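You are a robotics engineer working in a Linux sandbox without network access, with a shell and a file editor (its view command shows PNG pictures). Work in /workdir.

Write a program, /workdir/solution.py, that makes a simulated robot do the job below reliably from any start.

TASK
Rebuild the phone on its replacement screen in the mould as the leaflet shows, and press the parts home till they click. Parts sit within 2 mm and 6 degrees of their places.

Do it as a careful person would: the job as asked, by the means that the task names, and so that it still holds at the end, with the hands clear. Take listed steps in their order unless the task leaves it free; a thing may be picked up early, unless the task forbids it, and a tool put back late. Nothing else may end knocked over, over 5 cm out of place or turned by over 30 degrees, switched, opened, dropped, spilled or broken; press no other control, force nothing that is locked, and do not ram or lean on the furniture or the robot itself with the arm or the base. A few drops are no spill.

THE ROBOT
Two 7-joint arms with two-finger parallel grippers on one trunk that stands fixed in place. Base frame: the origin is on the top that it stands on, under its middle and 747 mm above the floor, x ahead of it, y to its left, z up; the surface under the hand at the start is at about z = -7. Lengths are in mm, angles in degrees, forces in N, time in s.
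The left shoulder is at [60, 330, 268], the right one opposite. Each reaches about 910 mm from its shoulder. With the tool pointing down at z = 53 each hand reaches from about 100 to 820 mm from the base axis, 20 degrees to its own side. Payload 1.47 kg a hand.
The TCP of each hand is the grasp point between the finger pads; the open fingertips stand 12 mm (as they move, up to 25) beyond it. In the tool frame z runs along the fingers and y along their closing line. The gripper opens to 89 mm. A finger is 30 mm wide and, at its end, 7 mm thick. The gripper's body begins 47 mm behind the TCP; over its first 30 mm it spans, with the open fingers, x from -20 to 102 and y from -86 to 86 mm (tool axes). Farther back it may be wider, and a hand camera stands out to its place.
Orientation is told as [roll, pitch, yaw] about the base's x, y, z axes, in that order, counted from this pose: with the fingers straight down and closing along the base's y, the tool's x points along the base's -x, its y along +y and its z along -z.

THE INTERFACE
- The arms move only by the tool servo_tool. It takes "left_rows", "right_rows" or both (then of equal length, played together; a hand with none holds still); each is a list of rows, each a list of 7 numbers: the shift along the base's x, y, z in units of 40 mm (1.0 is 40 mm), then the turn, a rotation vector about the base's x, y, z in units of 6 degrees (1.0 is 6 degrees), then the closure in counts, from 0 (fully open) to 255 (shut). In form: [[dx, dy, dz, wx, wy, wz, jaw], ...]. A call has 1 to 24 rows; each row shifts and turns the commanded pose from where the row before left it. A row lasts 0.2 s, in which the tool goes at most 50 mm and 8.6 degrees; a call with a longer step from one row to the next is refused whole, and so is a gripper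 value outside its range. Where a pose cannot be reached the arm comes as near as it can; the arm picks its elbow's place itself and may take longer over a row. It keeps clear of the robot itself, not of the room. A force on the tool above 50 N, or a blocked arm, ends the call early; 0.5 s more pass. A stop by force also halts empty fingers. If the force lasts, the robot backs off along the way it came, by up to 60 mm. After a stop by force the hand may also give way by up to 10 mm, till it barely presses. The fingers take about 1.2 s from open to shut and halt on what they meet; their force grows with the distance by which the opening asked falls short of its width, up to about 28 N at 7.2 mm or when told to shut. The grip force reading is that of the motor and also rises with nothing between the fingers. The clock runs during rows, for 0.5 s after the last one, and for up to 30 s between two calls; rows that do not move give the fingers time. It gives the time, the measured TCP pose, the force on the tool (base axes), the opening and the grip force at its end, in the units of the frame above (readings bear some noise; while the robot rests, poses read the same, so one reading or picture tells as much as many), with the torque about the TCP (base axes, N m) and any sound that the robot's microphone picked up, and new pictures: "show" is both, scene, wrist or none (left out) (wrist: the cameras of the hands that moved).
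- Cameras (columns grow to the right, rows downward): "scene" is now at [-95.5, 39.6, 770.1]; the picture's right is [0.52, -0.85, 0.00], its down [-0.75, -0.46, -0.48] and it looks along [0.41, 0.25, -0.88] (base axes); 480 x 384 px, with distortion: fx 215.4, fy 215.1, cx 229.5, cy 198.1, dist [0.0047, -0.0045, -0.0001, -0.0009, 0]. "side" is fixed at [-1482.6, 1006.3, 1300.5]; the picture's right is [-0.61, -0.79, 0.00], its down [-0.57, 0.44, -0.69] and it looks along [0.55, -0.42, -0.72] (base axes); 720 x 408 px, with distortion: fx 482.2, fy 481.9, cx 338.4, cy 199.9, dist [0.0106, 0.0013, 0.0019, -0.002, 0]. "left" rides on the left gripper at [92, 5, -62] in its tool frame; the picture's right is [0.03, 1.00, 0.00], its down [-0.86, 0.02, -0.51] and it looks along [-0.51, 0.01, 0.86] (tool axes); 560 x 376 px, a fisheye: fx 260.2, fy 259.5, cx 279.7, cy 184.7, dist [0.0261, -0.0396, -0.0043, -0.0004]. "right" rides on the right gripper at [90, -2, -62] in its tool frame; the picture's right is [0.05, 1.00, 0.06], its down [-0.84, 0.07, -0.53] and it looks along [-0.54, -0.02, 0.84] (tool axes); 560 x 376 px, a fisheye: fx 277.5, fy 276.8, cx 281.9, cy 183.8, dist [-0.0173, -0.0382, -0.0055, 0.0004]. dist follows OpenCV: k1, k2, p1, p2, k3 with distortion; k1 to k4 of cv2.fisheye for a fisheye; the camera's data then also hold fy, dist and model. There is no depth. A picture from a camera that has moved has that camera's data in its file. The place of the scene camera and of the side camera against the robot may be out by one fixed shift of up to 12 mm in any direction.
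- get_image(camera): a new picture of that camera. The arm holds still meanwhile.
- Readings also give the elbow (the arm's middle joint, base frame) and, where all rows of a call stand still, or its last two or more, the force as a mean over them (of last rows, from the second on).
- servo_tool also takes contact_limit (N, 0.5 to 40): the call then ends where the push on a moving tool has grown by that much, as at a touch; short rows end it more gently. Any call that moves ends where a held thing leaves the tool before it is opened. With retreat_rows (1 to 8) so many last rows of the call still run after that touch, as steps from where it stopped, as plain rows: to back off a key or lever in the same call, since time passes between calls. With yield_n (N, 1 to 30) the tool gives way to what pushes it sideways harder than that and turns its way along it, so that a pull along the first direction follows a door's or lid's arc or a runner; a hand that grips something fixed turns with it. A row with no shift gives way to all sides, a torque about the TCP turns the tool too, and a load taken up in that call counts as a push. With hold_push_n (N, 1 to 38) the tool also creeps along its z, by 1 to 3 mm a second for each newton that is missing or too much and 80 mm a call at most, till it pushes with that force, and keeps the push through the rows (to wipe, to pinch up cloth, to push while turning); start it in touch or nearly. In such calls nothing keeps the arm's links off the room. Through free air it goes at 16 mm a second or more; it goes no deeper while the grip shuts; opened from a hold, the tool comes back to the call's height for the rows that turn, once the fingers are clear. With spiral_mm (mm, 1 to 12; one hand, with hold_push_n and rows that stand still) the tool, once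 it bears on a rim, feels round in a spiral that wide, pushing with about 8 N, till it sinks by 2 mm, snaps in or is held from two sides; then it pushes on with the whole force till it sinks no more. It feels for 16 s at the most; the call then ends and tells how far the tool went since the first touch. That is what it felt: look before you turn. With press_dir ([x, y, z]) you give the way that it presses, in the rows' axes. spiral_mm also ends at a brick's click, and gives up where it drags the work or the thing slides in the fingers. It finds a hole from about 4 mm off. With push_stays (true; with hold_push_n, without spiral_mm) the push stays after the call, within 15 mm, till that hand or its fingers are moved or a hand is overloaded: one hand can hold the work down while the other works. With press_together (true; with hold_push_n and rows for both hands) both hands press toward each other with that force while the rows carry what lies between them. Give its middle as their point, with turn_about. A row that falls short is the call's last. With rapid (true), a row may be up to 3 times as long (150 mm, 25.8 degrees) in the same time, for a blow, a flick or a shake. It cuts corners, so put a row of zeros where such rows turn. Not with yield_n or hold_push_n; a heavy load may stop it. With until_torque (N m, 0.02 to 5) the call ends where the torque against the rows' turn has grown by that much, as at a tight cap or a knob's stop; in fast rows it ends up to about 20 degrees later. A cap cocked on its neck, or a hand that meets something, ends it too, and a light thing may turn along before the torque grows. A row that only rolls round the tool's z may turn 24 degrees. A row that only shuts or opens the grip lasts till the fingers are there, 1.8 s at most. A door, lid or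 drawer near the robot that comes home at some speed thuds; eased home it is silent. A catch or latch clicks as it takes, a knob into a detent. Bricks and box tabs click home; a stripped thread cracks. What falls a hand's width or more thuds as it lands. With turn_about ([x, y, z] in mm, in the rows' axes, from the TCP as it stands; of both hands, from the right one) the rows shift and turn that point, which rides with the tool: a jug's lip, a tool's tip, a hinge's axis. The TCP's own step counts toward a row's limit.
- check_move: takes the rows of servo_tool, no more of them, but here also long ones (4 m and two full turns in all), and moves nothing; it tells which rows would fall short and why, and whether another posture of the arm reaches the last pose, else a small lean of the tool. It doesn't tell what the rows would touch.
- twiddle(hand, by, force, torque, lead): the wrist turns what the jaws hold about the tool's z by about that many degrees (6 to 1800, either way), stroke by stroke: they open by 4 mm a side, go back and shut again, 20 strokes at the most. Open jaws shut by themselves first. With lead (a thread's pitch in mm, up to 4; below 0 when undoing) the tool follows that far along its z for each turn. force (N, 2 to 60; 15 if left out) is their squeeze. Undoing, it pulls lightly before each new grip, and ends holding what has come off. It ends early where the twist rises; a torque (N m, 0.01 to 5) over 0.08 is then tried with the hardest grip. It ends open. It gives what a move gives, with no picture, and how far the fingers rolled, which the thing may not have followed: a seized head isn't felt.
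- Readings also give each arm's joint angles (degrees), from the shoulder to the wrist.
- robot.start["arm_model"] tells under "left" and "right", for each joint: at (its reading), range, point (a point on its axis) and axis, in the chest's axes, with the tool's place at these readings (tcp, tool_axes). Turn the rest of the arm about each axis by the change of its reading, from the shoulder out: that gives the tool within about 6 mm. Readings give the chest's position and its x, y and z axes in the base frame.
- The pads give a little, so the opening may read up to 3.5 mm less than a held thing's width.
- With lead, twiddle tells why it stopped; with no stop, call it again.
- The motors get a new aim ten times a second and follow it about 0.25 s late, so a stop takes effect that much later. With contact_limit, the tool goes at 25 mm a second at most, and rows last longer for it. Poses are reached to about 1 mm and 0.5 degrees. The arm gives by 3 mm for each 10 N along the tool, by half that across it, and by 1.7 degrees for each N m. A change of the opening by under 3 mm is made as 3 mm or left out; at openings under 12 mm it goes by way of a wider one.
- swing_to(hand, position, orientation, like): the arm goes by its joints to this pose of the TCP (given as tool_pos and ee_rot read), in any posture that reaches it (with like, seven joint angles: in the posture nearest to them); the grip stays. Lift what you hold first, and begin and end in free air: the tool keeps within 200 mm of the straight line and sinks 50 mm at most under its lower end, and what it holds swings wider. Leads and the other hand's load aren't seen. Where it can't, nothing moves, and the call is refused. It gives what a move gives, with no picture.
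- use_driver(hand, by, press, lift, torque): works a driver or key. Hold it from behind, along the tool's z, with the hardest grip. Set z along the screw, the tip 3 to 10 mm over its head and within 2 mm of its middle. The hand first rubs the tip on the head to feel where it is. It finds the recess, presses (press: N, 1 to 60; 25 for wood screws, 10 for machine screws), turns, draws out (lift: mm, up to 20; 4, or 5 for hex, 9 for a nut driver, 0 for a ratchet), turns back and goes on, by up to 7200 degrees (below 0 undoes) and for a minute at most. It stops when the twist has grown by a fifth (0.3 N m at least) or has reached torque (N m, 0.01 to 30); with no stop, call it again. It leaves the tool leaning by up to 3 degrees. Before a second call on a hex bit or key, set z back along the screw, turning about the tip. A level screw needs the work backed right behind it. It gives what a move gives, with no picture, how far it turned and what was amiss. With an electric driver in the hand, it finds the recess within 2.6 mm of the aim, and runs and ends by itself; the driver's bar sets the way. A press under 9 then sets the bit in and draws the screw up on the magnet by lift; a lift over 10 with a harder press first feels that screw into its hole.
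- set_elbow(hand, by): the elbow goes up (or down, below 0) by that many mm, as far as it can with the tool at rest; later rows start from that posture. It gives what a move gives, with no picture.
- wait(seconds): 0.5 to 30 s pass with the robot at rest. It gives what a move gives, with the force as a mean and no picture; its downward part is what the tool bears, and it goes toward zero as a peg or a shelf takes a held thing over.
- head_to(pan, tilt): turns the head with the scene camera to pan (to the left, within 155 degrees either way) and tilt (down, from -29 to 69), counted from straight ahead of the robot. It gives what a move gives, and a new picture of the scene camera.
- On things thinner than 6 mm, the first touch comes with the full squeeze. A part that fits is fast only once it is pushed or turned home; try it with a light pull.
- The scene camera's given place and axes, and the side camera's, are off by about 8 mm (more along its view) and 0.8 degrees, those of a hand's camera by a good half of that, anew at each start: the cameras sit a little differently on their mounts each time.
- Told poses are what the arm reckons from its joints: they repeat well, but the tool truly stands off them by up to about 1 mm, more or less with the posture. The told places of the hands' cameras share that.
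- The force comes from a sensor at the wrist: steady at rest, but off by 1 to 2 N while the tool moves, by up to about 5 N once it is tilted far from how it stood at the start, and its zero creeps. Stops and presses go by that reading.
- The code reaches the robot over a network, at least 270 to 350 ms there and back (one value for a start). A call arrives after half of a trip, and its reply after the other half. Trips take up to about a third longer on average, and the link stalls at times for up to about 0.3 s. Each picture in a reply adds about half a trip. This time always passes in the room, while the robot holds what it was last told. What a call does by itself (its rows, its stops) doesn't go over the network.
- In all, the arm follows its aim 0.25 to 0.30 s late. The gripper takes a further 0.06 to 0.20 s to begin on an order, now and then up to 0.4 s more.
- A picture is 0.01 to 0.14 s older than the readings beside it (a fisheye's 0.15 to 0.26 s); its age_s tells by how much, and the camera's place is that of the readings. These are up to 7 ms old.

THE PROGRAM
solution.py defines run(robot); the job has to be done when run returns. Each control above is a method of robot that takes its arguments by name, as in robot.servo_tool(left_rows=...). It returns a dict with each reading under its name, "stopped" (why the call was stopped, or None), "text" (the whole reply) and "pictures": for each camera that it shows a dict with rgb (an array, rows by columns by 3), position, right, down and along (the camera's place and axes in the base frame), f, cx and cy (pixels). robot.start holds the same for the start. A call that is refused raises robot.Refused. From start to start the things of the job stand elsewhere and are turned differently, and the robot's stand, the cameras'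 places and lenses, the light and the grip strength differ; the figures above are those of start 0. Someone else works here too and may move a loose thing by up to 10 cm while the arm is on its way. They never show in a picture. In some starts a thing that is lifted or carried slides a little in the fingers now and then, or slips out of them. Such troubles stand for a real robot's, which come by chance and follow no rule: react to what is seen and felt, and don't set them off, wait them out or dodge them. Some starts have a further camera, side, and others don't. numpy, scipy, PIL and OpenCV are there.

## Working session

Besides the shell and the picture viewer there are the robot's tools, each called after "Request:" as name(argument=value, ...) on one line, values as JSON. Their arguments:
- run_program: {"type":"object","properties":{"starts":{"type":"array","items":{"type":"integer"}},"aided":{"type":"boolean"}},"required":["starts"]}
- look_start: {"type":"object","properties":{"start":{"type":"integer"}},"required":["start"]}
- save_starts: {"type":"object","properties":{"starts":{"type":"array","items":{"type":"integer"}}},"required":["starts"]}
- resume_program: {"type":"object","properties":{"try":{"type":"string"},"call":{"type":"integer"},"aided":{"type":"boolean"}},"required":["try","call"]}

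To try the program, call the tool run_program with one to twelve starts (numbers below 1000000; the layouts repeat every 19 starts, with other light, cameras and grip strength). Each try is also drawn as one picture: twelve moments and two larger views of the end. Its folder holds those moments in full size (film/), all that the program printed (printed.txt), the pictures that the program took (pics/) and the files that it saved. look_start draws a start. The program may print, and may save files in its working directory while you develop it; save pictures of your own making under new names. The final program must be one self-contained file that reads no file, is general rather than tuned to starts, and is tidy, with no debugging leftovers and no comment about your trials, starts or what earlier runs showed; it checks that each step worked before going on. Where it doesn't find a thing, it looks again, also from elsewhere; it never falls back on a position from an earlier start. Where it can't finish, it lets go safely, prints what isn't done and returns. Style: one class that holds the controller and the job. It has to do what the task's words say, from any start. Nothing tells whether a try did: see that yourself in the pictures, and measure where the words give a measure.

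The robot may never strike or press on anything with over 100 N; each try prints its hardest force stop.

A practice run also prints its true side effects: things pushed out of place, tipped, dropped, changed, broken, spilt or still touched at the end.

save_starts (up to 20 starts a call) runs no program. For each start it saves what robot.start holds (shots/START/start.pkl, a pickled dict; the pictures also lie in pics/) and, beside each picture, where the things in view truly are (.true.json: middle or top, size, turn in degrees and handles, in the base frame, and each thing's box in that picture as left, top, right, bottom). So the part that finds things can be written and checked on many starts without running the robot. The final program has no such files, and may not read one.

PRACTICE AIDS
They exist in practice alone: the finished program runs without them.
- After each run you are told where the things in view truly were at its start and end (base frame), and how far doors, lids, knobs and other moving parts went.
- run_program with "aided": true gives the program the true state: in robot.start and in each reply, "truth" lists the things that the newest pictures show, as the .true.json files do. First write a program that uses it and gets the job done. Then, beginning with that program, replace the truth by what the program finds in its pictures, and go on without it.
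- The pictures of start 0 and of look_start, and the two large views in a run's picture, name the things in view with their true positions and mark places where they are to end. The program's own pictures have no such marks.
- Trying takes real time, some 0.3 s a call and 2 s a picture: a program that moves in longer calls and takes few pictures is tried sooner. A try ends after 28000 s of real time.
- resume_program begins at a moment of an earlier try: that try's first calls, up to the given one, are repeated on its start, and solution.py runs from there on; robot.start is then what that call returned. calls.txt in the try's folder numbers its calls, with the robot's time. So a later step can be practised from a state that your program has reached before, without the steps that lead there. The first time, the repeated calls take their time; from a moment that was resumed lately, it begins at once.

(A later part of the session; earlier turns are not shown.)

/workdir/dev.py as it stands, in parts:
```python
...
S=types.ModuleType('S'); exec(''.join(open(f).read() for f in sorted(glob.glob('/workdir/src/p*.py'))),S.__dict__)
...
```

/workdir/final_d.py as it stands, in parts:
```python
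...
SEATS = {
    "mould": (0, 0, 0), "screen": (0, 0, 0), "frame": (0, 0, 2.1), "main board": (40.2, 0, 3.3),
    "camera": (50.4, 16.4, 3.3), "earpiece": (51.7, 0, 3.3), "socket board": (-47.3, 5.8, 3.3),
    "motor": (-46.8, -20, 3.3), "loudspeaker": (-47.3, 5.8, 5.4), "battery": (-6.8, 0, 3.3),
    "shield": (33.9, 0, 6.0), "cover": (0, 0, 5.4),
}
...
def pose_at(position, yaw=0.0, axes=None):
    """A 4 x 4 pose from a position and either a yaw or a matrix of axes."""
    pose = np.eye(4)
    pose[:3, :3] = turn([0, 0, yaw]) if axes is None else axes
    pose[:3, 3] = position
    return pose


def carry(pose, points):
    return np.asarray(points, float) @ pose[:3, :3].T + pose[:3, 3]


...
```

Request:
run_program(starts=[6023,6024,6026,6028,6029,6030,6031,6033,6035,6036,6038,6039], aided=false)

```text
start 6023: the program ran to its end; ended at 1507 s after 558 calls; force stops 0; side effects: none; picture: runs/086_start6023/film.png
truly, at the start (base frame, mm): replacement screen middle [263.0, 535.0, 10.0], turned 166.0 degrees; small earpiece middle [193.0, -14.0, 10.0], turned 91.0 degrees; coin motor middle [295.0, -57.0, 10.0], turned 88.0 degrees; middle frame middle [247.0, 445.0, 10.0], turned 145.0 degrees; green main board middle [267.0, 38.0, 10.0], turned -52.0 degrees; square camera middle [214.0, -66.0, 11.0], turned -93.0 degrees; blue socket board middle [174.0, 45.0, 10.0], turned 126.0 degrees; black loudspeaker middle [159.0, 108.0, 10.0], turned 101.0 degrees; flat battery middle [241.0, 114.0, 11.0], turned -73.0 degrees; steel shield middle [283.0, -13.0, 9.0], turned -84.0 degrees; blue rear cover middle [280.0, 618.0, 7.0], turned -17.0 degrees; leaflet middle [536.0, 251.0, 117.0], turned -73.0 degrees; component rest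 middle [225.0, 30.0, 1.0], turned -73.0 degrees; shell rest middle [262.0, 531.0, 1.0], turned -102.0 degrees
truly, at the end (base frame, mm): replacement screen middle [294.0, 284.0, 15.0], turned -91.0 degrees; middle frame middle [294.0, 284.0, 18.0], turned -91.0 degrees; green main board middle [294.0, 244.0, 19.0], turned -89.0 degrees; blue socket board middle [300.0, 331.0, 19.0], turned -90.0 degrees; black loudspeaker middle [300.0, 331.0, 21.0], turned -91.0 degrees; flat battery middle [294.0, 291.0, 20.0], turned -91.0 degrees; steel shield middle [294.0, 251.0, 21.0], turned -90.0 degrees; blue rear cover middle [294.0, 284.0, 22.0], turned -91.0 degrees; leaflet middle [536.0, 251.0, 117.0], turned -73.0 degrees

start 6024: the program ran to its end; ended at 1722 s after 606 calls; force stops 0; side effects: none; picture: runs/086_start6024/film.png
truly, at the start (base frame, mm): replacement screen middle [155.0, 113.0, 8.0], turned 47.0 degrees; small earpiece middle [358.0, -386.0, 7.0], turned -53.0 degrees; coin motor middle [387.0, -444.0, 8.0], turned -78.0 degrees; middle frame middle [197.0, 28.0, 9.0], turned 29.0 degrees; green main board middle [426.0, -315.0, 7.0], turned -48.0 degrees; square camera middle [475.0, -417.0, 8.0], turned -57.0 degrees; blue socket board middle [297.0, -265.0, 7.0], turned -62.0 degrees; black loudspeaker middle [327.0, -322.0, 7.0], turned 113.0 degrees; flat battery middle [385.0, -226.0, 8.0], turned 135.0 degrees; steel shield middle [448.0, -370.0, 7.0], turned 107.0 degrees; blue rear cover middle [102.0, 182.0, 6.0], turned -153.0 degrees; leaflet middle [519.0, -27.0, 117.0], turned -49.0 degrees; component rest middle [381.0, -332.0, -1.0], turned -63.0 degrees; shell rest middle [150.0,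 109.0, -1.0], turned -58.0 degrees
truly, at the end (base frame, mm): replacement screen middle [259.0, -86.0, 13.0], turned -50.0 degrees; middle frame middle [259.0, -86.0, 16.0], turned -50.0 degrees; green main board middle [284.0, -116.0, 17.0], turned -49.0 degrees; blue socket board middle [233.0, -47.0, 17.0], turned -50.0 degrees; black loudspeaker middle [233.0, -47.0, 19.0], turned -50.0 degrees; flat battery middle [254.0, -81.0, 18.0], turned -50.0 degrees; steel shield middle [280.0, -111.0, 19.0], turned -50.0 degrees; blue rear cover middle [259.0, -86.0, 20.0], turned -49.0 degrees
Trying again: the loudspeaker did not get to the mould.

start 6026: the program ran to its end; ended at 2047 s after 683 calls; force stops 1, the hardest at 50 N; side effects: none; picture: runs/086_start6026/film.png
truly, at the start (base frame, mm): replacement screen middle [144.0, -64.0, 12.0], turned 135.0 degrees; small earpiece middle [428.0, 350.0, 13.0], turned -137.0 degrees; middle frame middle [81.0, -135.0, 13.0], turned 140.0 degrees; green main board middle [503.0, 304.0, 13.0], turned -148.0 degrees; square camera middle [388.0, 313.0, 14.0], turned 47.0 degrees; blue socket board middle [517.0, 433.0, 13.0], turned 41.0 degrees; black loudspeaker middle [471.0, 389.0, 13.0], turned 65.0 degrees; flat battery middle [571.0, 358.0, 14.0], turned 21.0 degrees; steel shield middle [470.0, 269.0, 13.0], turned -161.0 degrees; blue rear cover middle [213.0, 10.0, 10.0], turned 140.0 degrees; leaflet middle [582.0, 71.0, 122.0], turned -137.0 degrees; component rest middle [483.0, 340.0, 4.0], turned -137.0 degrees; shell rest middle [147.0, -60.0, 4.0], turned -133.0 degrees
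truly, at the end (base frame, mm): replacement screen middle [295.0, 176.0, 20.0], turned -130.0 degrees; middle frame middle [294.0, 176.0, 23.0], turned -130.0 degrees; green main board middle [268.0, 144.0, 24.0], turned -130.0 degrees; blue socket board middle [330.0, 209.0, 24.0], turned -130.0 degrees; black loudspeaker middle [330.0, 209.0, 27.0], turned -130.0 degrees; flat battery middle [299.0, 181.0, 25.0], turned -130.0 degrees; steel shield middle [272.0, 149.0, 26.0], turned -131.0 degrees; blue rear cover middle [294.0, 176.0, 27.0], turned -130.0 degrees
Trying again: the cover did not get to the mould.

start 6028: the program ran to its end; ended at 1575 s after 553 calls; force stops 0; side effects: none; picture: runs/086_start6028/film.png
truly, at the start (base frame, mm): replacement screen middle [309.0, 432.0, 8.0], turned -177.0 degrees; small earpiece middle [162.0, -43.0, 9.0], turned -116.0 degrees; coin motor middle [138.0, -102.0, 9.0], turned -97.0 degrees; middle frame middle [318.0, 529.0, 9.0], turned 6.0 degrees; green main board middle [261.0, -50.0, 8.0], turned -112.0 degrees; square camera middle [224.0, -151.0, 10.0], turned 70.0 degrees; blue socket board middle [214.0, 83.0, 8.0], turned 59.0 degrees; black loudspeaker middle [187.0, 23.0, 9.0], turned -116.0 degrees; flat battery middle [298.0, 45.0, 9.0], turned 58.0 degrees; steel shield middle [243.0, -102.0, 8.0], turned -84.0 degrees; blue rear cover middle [315.0, 612.0, 6.0], turned -178.0 degrees; component rest middle [220.0, -26.0, 0.0], turned -112.0 degrees; leaflet middle [623.0, 277.0, 116.0], turned -93.0 degrees; shell rest middle [315.0, 526.0, 0.0], turned -94.0 degrees
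truly, at the end (base frame, mm): replacement screen middle [325.0, 266.0, 15.0], turned -93.0 degrees; green main board middle [323.0, 227.0, 19.0], turned -94.0 degrees; black loudspeaker middle [334.0, 313.0, 21.0], turned -94.0 degrees; flat battery middle [326.0, 273.0, 20.0], turned -93.0 degrees; steel shield middle [323.0, 233.0, 21.0], turned -94.0 degrees; blue rear cover middle [325.0, 266.0, 22.0], turned -93.0 degrees

start 6029: the program ran to its end; ended at 1450 s after 542 calls; force stops 0; side effects: none; picture: runs/086_start6029/film.png
truly, at the start (base frame, mm): replacement screen middle [251.0, -127.0, 13.0], turned -159.0 degrees; coin motor middle [282.0, 452.0, 15.0], turned 105.0 degrees; middle frame middle [235.0, -38.0, 14.0], turned 19.0 degrees; green main board middle [293.0, 555.0, 14.0], turned -87.0 degrees; square camera middle [194.0, 476.0, 16.0], turned -90.0 degrees; blue socket board middle [206.0, 670.0, 14.0], turned 69.0 degrees; black loudspeaker middle [204.0, 608.0, 15.0], turned -92.0 degrees; flat battery middle [300.0, 651.0, 15.0], turned 75.0 degrees; steel shield middle [288.0, 509.0, 14.0], turned 90.0 degrees; blue rear cover middle [226.0, 55.0, 11.0], turned 13.0 degrees; leaflet middle [583.0, 167.0, 124.0], turned -101.0 degrees; shell rest middle [239.0, -37.0, 5.0], turned -85.0 degrees; component rest middle [246.0, 569.0, 6.0], turned -95.0 degrees
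truly, at the end (base frame, mm): replacement screen middle [290.0, 266.0, 21.0], turned -95.0 degrees; middle frame middle [290.0, 266.0, 24.0], turned -95.0 degrees; green main board middle [286.0, 225.0, 25.0], turned -95.0 degrees; blue socket board middle [301.0, 313.0, 25.0], turned -98.0 degrees; black loudspeaker middle [301.0, 313.0, 28.0], turned -95.0 degrees; flat battery middle [291.0, 273.0, 26.0], turned -95.0 degrees; steel shield middle [287.0, 231.0, 27.0], turned -95.0 degrees; blue rear cover middle [290.0, 266.0, 28.0], turned -95.0 degrees

start 6030: the program ran to its end; ended at 2586 s after 891 calls; force stops 0; side effects: none; picture: runs/086_start6030/film.png
truly, at the start (base frame, mm): replacement screen middle [253.0, 370.0, 12.0], turned 125.0 degrees; small earpiece middle [184.0, -139.0, 12.0], turned 99.0 degrees; coin motor middle [175.0, -200.0, 12.0], turned 56.0 degrees; middle frame middle [311.0, 461.0, 13.0], turned 118.0 degrees; green main board middle [275.0, -127.0, 12.0], turned -110.0 degrees; square camera middle [262.0, -221.0, 13.0], turned -98.0 degrees; blue socket board middle [194.0, -79.0, 11.0], turned -102.0 degrees; black loudspeaker middle [201.0, -11.0, 12.0], turned 88.0 degrees; flat battery middle [293.0, -32.0, 13.0], turned -101.0 degrees; steel shield middle [271.0, -167.0, 11.0], turned 97.0 degrees; blue rear cover middle [365.0, 539.0, 10.0], turned -31.0 degrees; leaflet middle [563.0, 182.0, 132.0], turned -110.0 degrees; component rest middle [233.0, -111.0, 3.0], turned -98.0 degrees; shell rest middle [312.0, 457.0, 3.0], turned -125.0 degrees; battery carton middle [666.0, 498.0, 95.0], turned -117.0 degrees
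truly, at the end (base frame, mm): replacement screen middle [305.0, 160.0, 17.0], turned -96.0 degrees; middle frame middle [305.0, 160.0, 20.0], turned -96.0 degrees; green main board middle [301.0, 120.0, 21.0], turned -95.0 degrees; blue socket board middle [316.0, 205.0, 21.0], turned -95.0 degrees; black loudspeaker middle [316.0, 205.0, 23.0], turned -95.0 degrees; flat battery middle [306.0, 166.0, 22.0], turned -96.0 degrees; steel shield middle [302.0, 127.0, 23.0], turned -97.0 degrees; blue rear cover middle [305.0, 160.0, 24.0], turned -96.0 degrees
Trying again: the fingers missed the screen.
Trying again: the fingers missed the screen.
Trying again: the fingers missed the socket board.
Trying again: the fingers missed the socket board.
Trying again: the fingers missed the socket board.
Trying again: the fingers missed the socket board.

start 6031: the program ran to its end; ended at 1599 s after 545 calls; force stops 1, the hardest at 50 N; side effects: none; picture: runs/086_start6031/film.png
truly, at the start (base frame, mm): replacement screen middle [223.0, 601.0, 16.0], turned -1.0 degrees; small earpiece middle [144.0, 4.0, 16.0], turned 74.0 degrees; coin motor middle [144.0, -55.0, 16.0], turned 76.0 degrees; middle frame middle [220.0, 517.0, 17.0], turned -23.0 degrees; green main board middle [236.0, 28.0, 15.0], turned -103.0 degrees; square camera middle [239.0, -63.0, 17.0], turned -77.0 degrees; blue socket board middle [143.0, 126.0, 15.0], turned -74.0 degrees; black loudspeaker middle [144.0, 62.0, 16.0], turned 81.0 degrees; flat battery middle [241.0, 113.0, 16.0], turned 114.0 degrees; steel shield middle [239.0, -16.0, 15.0], turned 100.0 degrees; blue rear cover middle [231.0, 686.0, 14.0], turned 179.0 degrees; leaflet middle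 [464.0, 172.0, 142.0], turned -100.0 degrees; component rest middle [190.0, 37.0, 7.0], turned -89.0 degrees; shell rest middle [227.0, 603.0, 7.0], turned -93.0 degrees
truly, at the end (base frame, mm): replacement screen middle [197.0, 283.0, 21.0], turned -92.0 degrees; middle frame middle [197.0, 283.0, 24.0], turned -92.0 degrees; green main board middle [196.0, 244.0, 25.0], turned -92.0 degrees; blue socket board middle [204.0, 328.0, 25.0], turned -91.0 degrees; flat battery middle [197.0, 289.0, 26.0], turned -92.0 degrees; steel shield middle [196.0, 250.0, 27.0], turned -91.0 degrees; blue rear cover middle [197.0, 283.0, 28.0], turned -91.0 degrees; leaflet middle [464.0, 172.0, 142.0], turned -100.0 degrees

start 6033: the program ran to its end; ended at 1482 s after 547 calls; force stops 0; side effects: none; picture: runs/086_start6033/film.png
truly, at the start (base frame, mm): replacement screen middle [220.0, 240.0, 14.0], turned -22.0 degrees; middle frame middle [211.0, 145.0, 15.0], turned -11.0 degrees; green main board middle [289.0, -331.0, 14.0], turned 94.0 degrees; square camera middle [173.0, -400.0, 16.0], turned -102.0 degrees; blue socket board middle [214.0, -276.0, 14.0], turned -104.0 degrees; black loudspeaker middle [232.0, -215.0, 14.0], turned 63.0 degrees; flat battery middle [314.0, -249.0, 15.0], turned 62.0 degrees; steel shield middle [270.0, -391.0, 14.0], turned 71.0 degrees; blue rear cover middle [226.0, 329.0, 12.0], turned 176.0 degrees; leaflet middle [506.0, -44.0, 139.0], turned -90.0 degrees; shell rest middle [221.0, 235.0, 5.0], turned -94.0 degrees; component rest middle [246.0, -321.0, 5.0], turned -108.0 degrees; battery carton middle [587.0, 363.0, 93.0], turned -82.0 degrees
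truly, at the end (base frame, mm): replacement screen middle [279.0, -50.0, 20.0], turned -90.0 degrees; middle frame middle [279.0, -50.0, 22.0], turned -90.0 degrees; green main board middle [279.0, -90.0, 23.0], turned -90.0 degrees; blue socket board middle [285.0, -4.0, 23.0], turned -88.0 degrees; black loudspeaker middle [285.0, -4.0, 26.0], turned -90.0 degrees; flat battery middle [279.0, -44.0, 24.0], turned -90.0 degrees; steel shield middle [279.0, -84.0, 25.0], turned -90.0 degrees; blue rear cover middle [279.0, -50.0, 26.0], turned -90.0 degrees

start 6035: the program ran to its end; ended at 1631 s after 590 calls; force stops 0; side effects: none; picture: runs/086_start6035/film.png
truly, at the start (base frame, mm): replacement screen middle [222.0, 268.0, 10.0], turned -164.0 degrees; small earpiece middle [203.0, -302.0, 11.0], turned 72.0 degrees; coin motor middle [272.0, -401.0, 11.0], turned 65.0 degrees; middle frame middle [221.0, 176.0, 10.0], turned -4.0 degrees; green main board middle [300.0, -304.0, 10.0], turned -104.0 degrees; square camera middle [183.0, -359.0, 12.0], turned 91.0 degrees; blue socket board middle [242.0, -182.0, 10.0], turned -110.0 degrees; black loudspeaker middle [221.0, -238.0, 11.0], turned 62.0 degrees; flat battery middle [322.0, -219.0, 11.0], turned 95.0 degrees; steel shield middle [280.0, -348.0, 10.0], turned -117.0 degrees; blue rear cover middle [219.0, 371.0, 7.0], turned 6.0 degrees; component rest middle [257.0, -283.0, 2.0], turned -107.0 degrees; leaflet middle [572.0, -26.0, 117.0], turned -94.0 degrees; shell rest middle [223.0, 272.0, 1.0], turned -88.0 degrees
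truly, at the end (base frame, mm): replacement screen middle [264.0, 39.0, 17.0], turned -88.0 degrees; middle frame middle [264.0, 39.0, 20.0], turned -88.0 degrees; green main board middle [265.0, -2.0, 21.0], turned -88.0 degrees; blue socket board middle [268.0, 87.0, 21.0], turned -88.0 degrees; black loudspeaker middle [268.0, 87.0, 23.0], turned -89.0 degrees; flat battery middle [263.0, 46.0, 22.0], turned -88.0 degrees; steel shield middle [264.0, 4.0, 23.0], turned -89.0 degrees; blue rear cover middle [264.0, 39.0, 24.0], turned -88.0 degrees
Trying again: the shield did not get to the mould.

start 6036: the program ran to its end; ended at 1937 s after 701 calls; force stops 0; side effects: none; picture: runs/086_start6036/film.png
truly, at the start (base frame, mm): replacement screen middle [257.0, 383.0, 6.0], turned -7.0 degrees; small earpiece middle [219.0, -52.0, 8.0], turned -85.0 degrees; coin motor middle [224.0, -108.0, 8.0], turned -71.0 degrees; middle frame middle [234.0, 484.0, 7.0], turned 17.0 degrees; green main board middle [298.0, -17.0, 8.0], turned -85.0 degrees; square camera middle [305.0, -113.0, 9.0], turned -63.0 degrees; blue socket board middle [210.0, 68.0, 8.0], turned -67.0 degrees; black loudspeaker middle [211.0, 10.0, 8.0], turned -74.0 degrees; flat battery middle [292.0, 70.0, 9.0], turned -90.0 degrees; steel shield middle [303.0, -67.0, 8.0], turned 86.0 degrees; blue rear cover middle [207.0, 578.0, 4.0], turned -164.0 degrees; leaflet middle [470.0, 100.0, 118.0], turned -86.0 degrees; component rest middle [257.0, -15.0, -1.0], turned -85.0 degrees; shell rest middle [234.0, 479.0, -2.0], turned -76.0 degrees
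truly, at the end (base frame, mm): replacement screen middle [186.0, 232.0, 14.0], turned -93.0 degrees; middle frame middle [186.0, 232.0, 17.0], turned -93.0 degrees; green main board middle [184.0, 191.0, 18.0], turned -92.0 degrees; blue socket board middle [194.0, 279.0, 18.0], turned -93.0 degrees; black loudspeaker middle [194.0, 279.0, 20.0], turned -93.0 degrees; flat battery middle [186.0, 239.0, 19.0], turned -92.0 degrees; steel shield middle [184.0, 197.0, 20.0], turned -93.0 degrees; blue rear cover middle [186.0, 232.0, 21.0], turned -93.0 degrees; leaflet middle [470.0, 100.0, 118.0], turned -86.0 degrees

start 6038: the program ran to its end; ended at 1503 s after 559 calls; force stops 0; side effects: none; picture: runs/086_start6038/film.png
truly, at the start (base frame, mm): replacement screen middle [290.0, 285.0, 14.0], turned 16.0 degrees; small earpiece middle [244.0, -319.0, 13.0], turned -108.0 degrees; coin motor middle [219.0, -379.0, 13.0], turned -127.0 degrees; middle frame middle [286.0, 202.0, 14.0], turned 21.0 degrees; green main board middle [331.0, -328.0, 12.0], turned -131.0 degrees; square camera middle [293.0, -426.0, 14.0], turned 64.0 degrees; blue socket board middle [269.0, -256.0, 12.0], turned 51.0 degrees; black loudspeaker middle [297.0, -186.0, 13.0], turned -119.0 degrees; flat battery middle [372.0, -234.0, 13.0], turned 68.0 degrees; steel shield middle [312.0, -369.0, 12.0], turned -109.0 degrees; blue rear cover middle [293.0, 380.0, 12.0], turned -1.0 degrees; leaflet middle [595.0, 0.0, 132.0], turned -82.0 degrees; component rest middle [297.0, -301.0, 4.0], turned -113.0 degrees; shell rest middle [290.0, 289.0, 5.0], turned -90.0 degrees; battery carton middle [633.0, 399.0, 92.0], turned -136.0 degrees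; battery carton middle [640.0, 406.0, 54.0], turned -142.0 degrees
truly, at the end (base frame, mm): replacement screen middle [314.0, 6.0, 19.0], turned -91.0 degrees; middle frame middle [314.0, 6.0, 22.0], turned -91.0 degrees; green main board middle [314.0, -34.0, 23.0], turned -91.0 degrees; blue socket board middle [320.0, 52.0, 23.0], turned -88.0 degrees; flat battery middle [314.0, 12.0, 24.0], turned -90.0 degrees; steel shield middle [314.0, -28.0, 25.0], turned -90.0 degrees; blue rear cover middle [314.0, 6.0, 26.0], turned -90.0 degrees

start 6039: the program ran to its end; ended at 1763 s after 642 calls; force stops 1, the hardest at 50 N; side effects: none; picture: runs/086_start6039/film.png
truly, at the start (base frame, mm): replacement screen middle [332.0, 250.0, 12.0], turned 169.0 degrees; small earpiece middle [211.0, -315.0, 12.0], turned -87.0 degrees; coin motor middle [215.0, -379.0, 12.0], turned 98.0 degrees; middle frame middle [358.0, 334.0, 13.0], turned -28.0 degrees; green main board middle [298.0, -279.0, 11.0], turned -77.0 degrees; square camera middle [306.0, -386.0, 12.0], turned -66.0 degrees; blue socket board middle [205.0, -174.0, 11.0], turned 110.0 degrees; black loudspeaker middle [211.0, -250.0, 11.0], turned 80.0 degrees; flat battery middle [295.0, -180.0, 12.0], turned -64.0 degrees; steel shield middle [299.0, -337.0, 11.0], turned 88.0 degrees; blue rear cover middle [391.0, 419.0, 10.0], turned 169.0 degrees; leaflet middle [562.0, -62.0, 135.0], turned -97.0 degrees; shell rest middle [360.0, 332.0, 3.0], turned -109.0 degrees; component rest middle [253.0, -276.0, 3.0], turned -87.0 degrees; battery carton middle [636.0, 476.0, 92.0], turned -97.0 degrees; battery carton middle [638.0, 485.0, 53.0], turned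 -103.0 degrees
truly, at the end (base frame, mm): replacement screen middle [300.0, 22.0, 18.0], turned -88.0 degrees; middle frame middle [300.0, 21.0, 21.0], turned -87.0 degrees; green main board middle [302.0, -19.0, 22.0], turned -86.0 degrees; blue socket board middle [303.0, 68.0, 21.0], turned -89.0 degrees; black loudspeaker middle [303.0, 68.0, 24.0], turned -88.0 degrees; flat battery middle [299.0, 28.0, 23.0], turned -87.0 degrees; steel shield middle [301.0, -13.0, 24.0], turned -87.0 degrees; blue rear cover middle [300.0, 21.0, 25.0], turned -88.0 degrees
Trying again: the battery did not get to the mould.
```

```bash
cd /workdir && cat > u115.py <<'E'
from dev import *
N=('screen','frame','main board','socket board','loudspeaker','battery','shield','cover')
D='''6023 294,284,15,-91 294,284,18,-91 294,244,19,-89 300,331,19,-90 300,331,21,-91 294,291,20,-91 294,251,21,-90 294,284,22,-91
6024 259,-86,13,-50 259,-86,16,-50 284,-116,17,-49 233,-47,17,-50 233,-47,19,-50 254,-81,18,-50 280,-111,19,-50 259,-86,20,-49
6026 295,176,20,-130 294,176,23,-130 268,144,24,-130 330,209,24,-130 330,209,27,-130 299,181,25,-130 272,149,26,-131 294,176,27,-130
6028 325,266,15,-93 - 323,227,19,-94 - 334,313,21,-94 326,273,20,-93 323,233,21,-94 325,266,22,-93
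6029 290,266,21,-95 290,266,24,-95 286,225,25,-95 301,313,25,-98 301,313,28,-95 291,273,26,-95 287,231,27,-95 290,266,28,-95
6030 305,160,17,-96 305,160,20,-96 301,120,21,-95 316,205,21,-95 316,205,23,-95 306,166,22,-96 302,127,23,-97 305,160,24,-96
6031 197,283,21,-92 197,283,24,-92 196,244,25,-92 204,328,25,-91 - 197,289,26,-92 196,250,27,-91 197,283,28,-91
6033 279,-50,20,-90 279,-50,22,-90 279,-90,23,-90 285,-4,23,-88 285,-4,26,-90 279,-44,24,-90 279,-84,25,-90 279,-50,26,-90
6035 264,39,17,-88 264,39,20,-88 265,-2,21,-88 268,87,21,-88 268,87,23,-89 263,46,22,-88 264,4,23,-89 264,39,24,-88
6036 186,232,14,-93 186,232,17,-93 184,191,18,-92 194,279,18,-93 194,279,20,-93 186,239,19,-92 184,197,20,-93 186,232,21,-93
6038 314,6,19,-91 314,6,22,-91 314,-34,23,-91 320,52,23,-88 - 314,12,24,-90 314,-28,25,-90 314,6,26,-90
6039 300,22,18,-88 300,21,21,-87 302,-19,22,-86 303,68,21,-89 303,68,24,-88 299,28,23,-87 301,-13,24,-87 300,21,25,-88'''
for l in D.split('\n'):
    s,*v=l.split(); P={n:np.array(x.split(','),float) for n,x in zip(N,v) if x!='-'}; f=P.get('frame',P['screen']); M=S.pose_at(f[:3],f[3])
    err=lambda k:{n:np.hypot(*(S.carry(np.linalg.inv(M),p[:3])[:2]-k*np.array(S.SEATS[n][:2]))) for n,p in P.items()}
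    k=min(np.arange(.96,1.04,.005),key=lambda k:sum(e*e for e in err(k).values())); e=err(k); w=max(e,key=e.get)
    print(s,'size %.2f worst %.1f mm (%s), %d deg'%(k,e[w],w,max(abs(p[3]-f[3]) for p in P.values())),'z over screen',[int(p[2]-P['screen'][2]) for p in P.values()])
E
python3 u115.py; timeout 560 python3 chk.py 086 6023:294,284,18,-91 6024:259,-86,16,-50 6026:294,176,23,-130 6028:325,266,18,-93 6029:290,266,24,-95 6030:305,160,20,-96 6031:197,283,24,-92 6033:279,-50,22,-90 6035:264,39,20,-88 6036:186,232,17,-93 6038:314,6,22,-91 6039:300,21,21,-87; ls -l v/a.png
```

```text
6023 size 0.99 worst 0.8 mm (shield), 2 deg z over screen [0, 3, 4, 4, 6, 5, 6, 7]
6024 size 0.98 worst 0.7 mm (battery), 1 deg z over screen [0, 3, 4, 4, 6, 5, 6, 7]
6026 size 1.02 worst 1.0 mm (screen), 1 deg z over screen [0, 3, 4, 4, 7, 5, 6, 7]
6028 size 0.98 worst 1.2 mm (loudspeaker), 1 deg z over screen [0, 4, 6, 5, 6, 7]
6029 size 1.02 worst 1.1 mm (socket board), 3 deg z over screen [0, 3, 4, 4, 7, 5, 6, 7]
6030 size 0.98 worst 0.8 mm (main board), 1 deg z over screen [0, 3, 4, 4, 6, 5, 6, 7]
6031 size 0.96 worst 0.6 mm (battery), 1 deg z over screen [0, 3, 4, 4, 5, 6, 7]
6033 size 0.98 worst 0.8 mm (shield), 2 deg z over screen [0, 2, 3, 3, 6, 4, 5, 6]
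6035 size 1.02 worst 1.3 mm (shield), 1 deg z over screen [0, 3, 4, 4, 6, 5, 6, 7]
6036 size 1.01 worst 0.8 mm (shield), 1 deg z over screen [0, 3, 4, 4, 6, 5, 6, 7]
6038 size 0.98 worst 0.8 mm (shield), 3 deg z over screen [0, 3, 4, 4, 5, 6, 7]
6039 size 0.99 worst 1.0 mm (screen), 2 deg z over screen [0, 3, 4, 3, 6, 5, 6, 7]
6023 came 0.5mm 0deg (0.88) earp 0.3mm 0deg (0.90) moto 0.7mm 0deg (0.88)
6024 came 0.2mm 1deg (0.91) earp 0.3mm 1deg (0.93) moto 0.4mm 0deg (0.92)
6026 came 0.2mm 1deg (0.91) earp 0.2mm 1deg (0.89) moto 1.1mm 0deg (0.90)
6028 came 0.5mm 0deg (0.84) earp 0.2mm 1deg (0.90) moto 0.1mm 0deg (0.91)
6029 came 0.4mm 0deg (0.84) earp 0.6mm 0deg (0.89) moto 0.3mm 0deg (0.90)
6030 came 0.1mm 0deg (0.91) earp 0.4mm 0deg (0.93) moto 0.2mm 0deg (0.89)
6031 came 0.1mm 1deg (0.90) earp 0.1mm 2deg (0.91) moto 0.3mm 0deg (0.90)
6033 came 0.7mm 1deg (0.94) earp 0.4mm 1deg (0.89) moto 0.2mm 0deg (0.84)
6035 came 0.3mm 2deg (0.92) earp 0.5mm 0deg (0.96) moto 0.1mm 0deg (0.88)
6036 came 0.3mm 0deg (0.81) earp 0.7mm 0deg (0.85) moto 0.5mm 0deg (0.88)
6038 came 0.6mm 1deg (0.90) earp 0.2mm 0deg (0.91) moto 0.3mm 0deg (0.93)
6039 came 0.4mm 1deg (0.90) earp 0.4mm 0deg (0.95) moto 0.5mm 0deg (0.92)
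-rw-r--r-- 1 agent agent 1254278 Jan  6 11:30 v/a.png
```

View /workdir/runs/086_start6026/film.png

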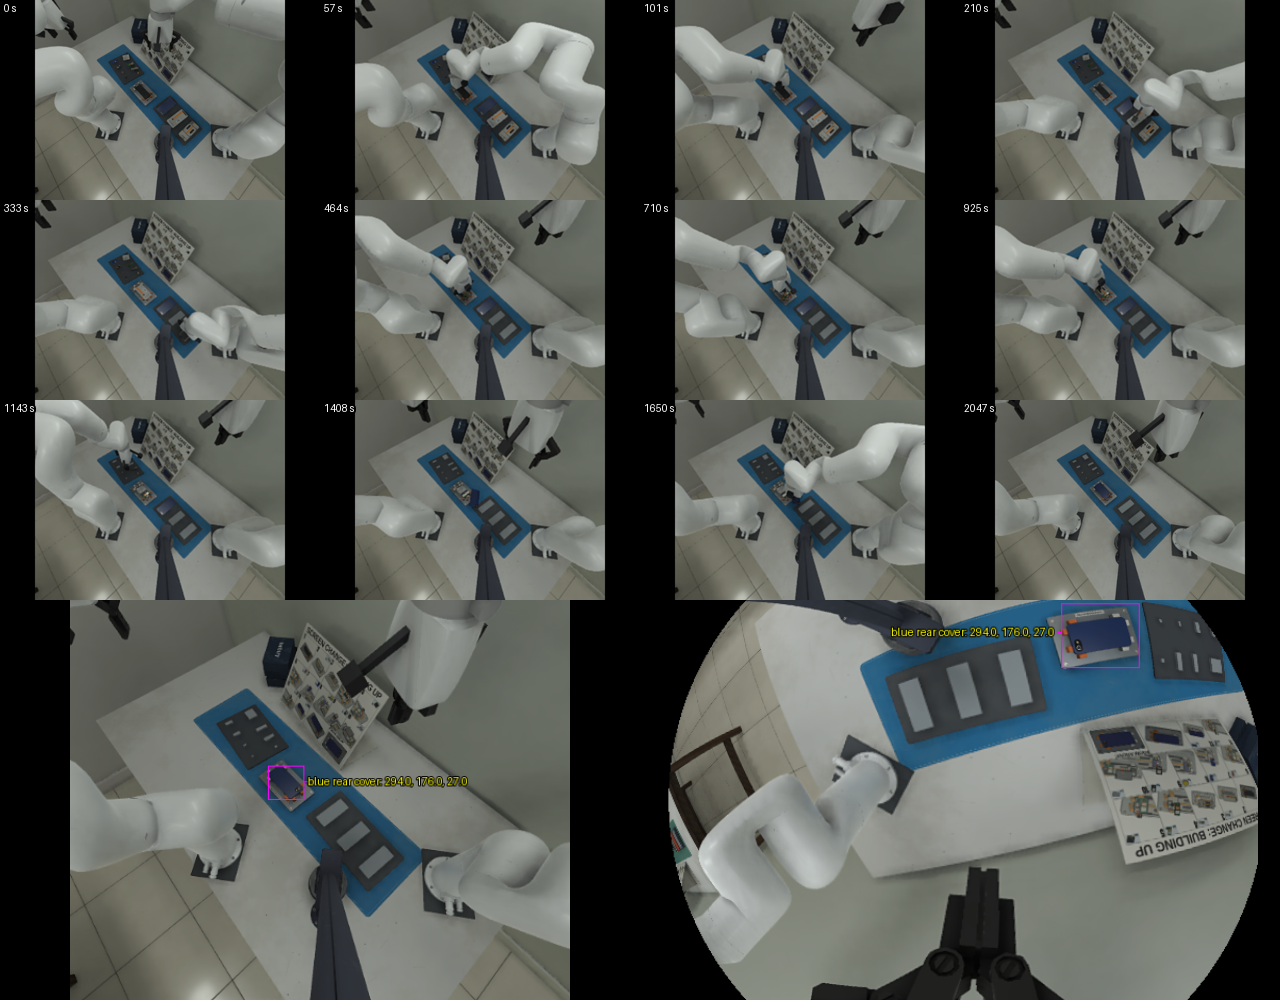

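View /workdir/v/a.png

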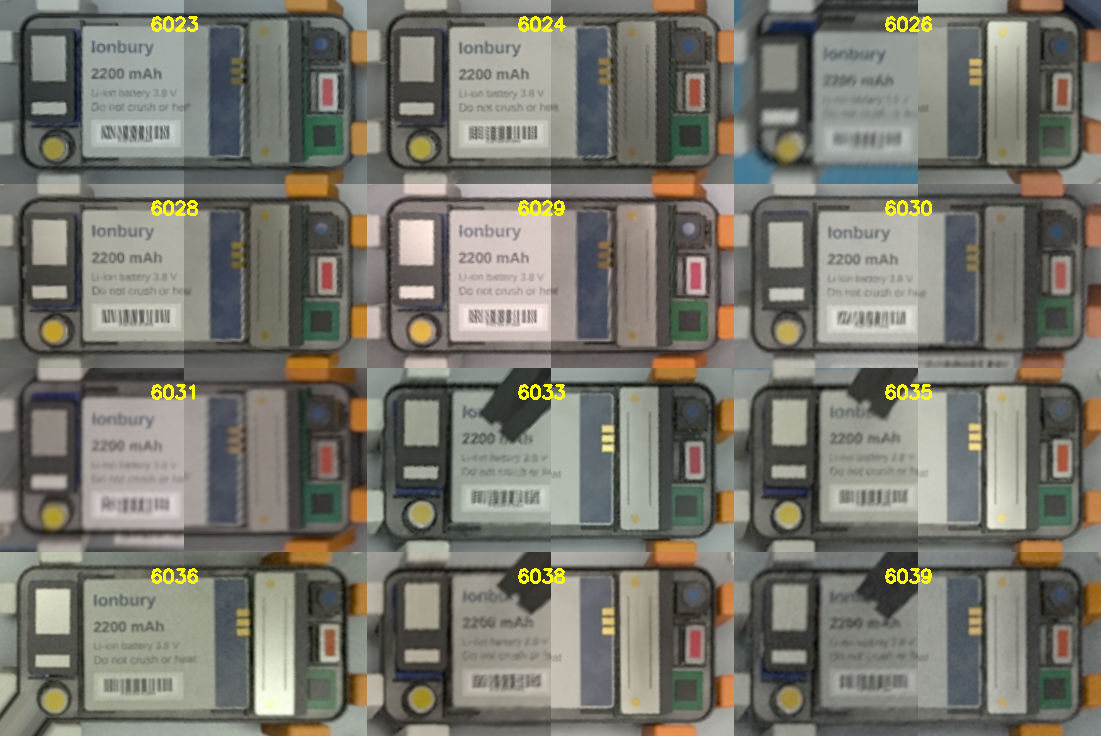

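```bash
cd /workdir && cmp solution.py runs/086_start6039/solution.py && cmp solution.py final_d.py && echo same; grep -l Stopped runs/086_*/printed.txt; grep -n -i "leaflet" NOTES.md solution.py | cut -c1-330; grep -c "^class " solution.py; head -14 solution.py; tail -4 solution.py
```

```text
same
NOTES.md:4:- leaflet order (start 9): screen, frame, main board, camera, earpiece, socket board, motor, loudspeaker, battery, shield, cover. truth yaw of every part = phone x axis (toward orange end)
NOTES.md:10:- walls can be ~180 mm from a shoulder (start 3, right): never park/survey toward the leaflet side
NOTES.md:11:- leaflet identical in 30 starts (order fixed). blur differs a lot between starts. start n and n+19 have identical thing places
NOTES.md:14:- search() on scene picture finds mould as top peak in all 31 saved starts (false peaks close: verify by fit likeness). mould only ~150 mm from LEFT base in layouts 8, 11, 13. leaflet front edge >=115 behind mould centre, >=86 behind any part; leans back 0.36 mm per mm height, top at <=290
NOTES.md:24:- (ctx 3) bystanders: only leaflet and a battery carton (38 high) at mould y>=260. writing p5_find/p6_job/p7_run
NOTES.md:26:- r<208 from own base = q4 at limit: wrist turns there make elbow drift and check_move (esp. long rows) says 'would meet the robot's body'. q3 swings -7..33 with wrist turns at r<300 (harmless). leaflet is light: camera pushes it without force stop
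solution.py:1:"""Rebuilds a phone in its mould, part by part, as the leaflet shows.
solution.py:896:        """Places in the mould's axes: x runs along the table, and y back toward the leaflet and the wall."""
1
"""Rebuilds a phone in its mould, part by part, as the leaflet shows.

Things are found by matching drawn models of them against the pictures of the
hand cameras. Lengths are in mm, angles in degrees and forces in N.
"""
import re
from contextlib import suppress
from itertools import product
from types import SimpleNamespace

import cv2
import numpy as np
from scipy.spatial.transform import Rotation



def run(robot):
    PhoneBuilder(robot).build()
```

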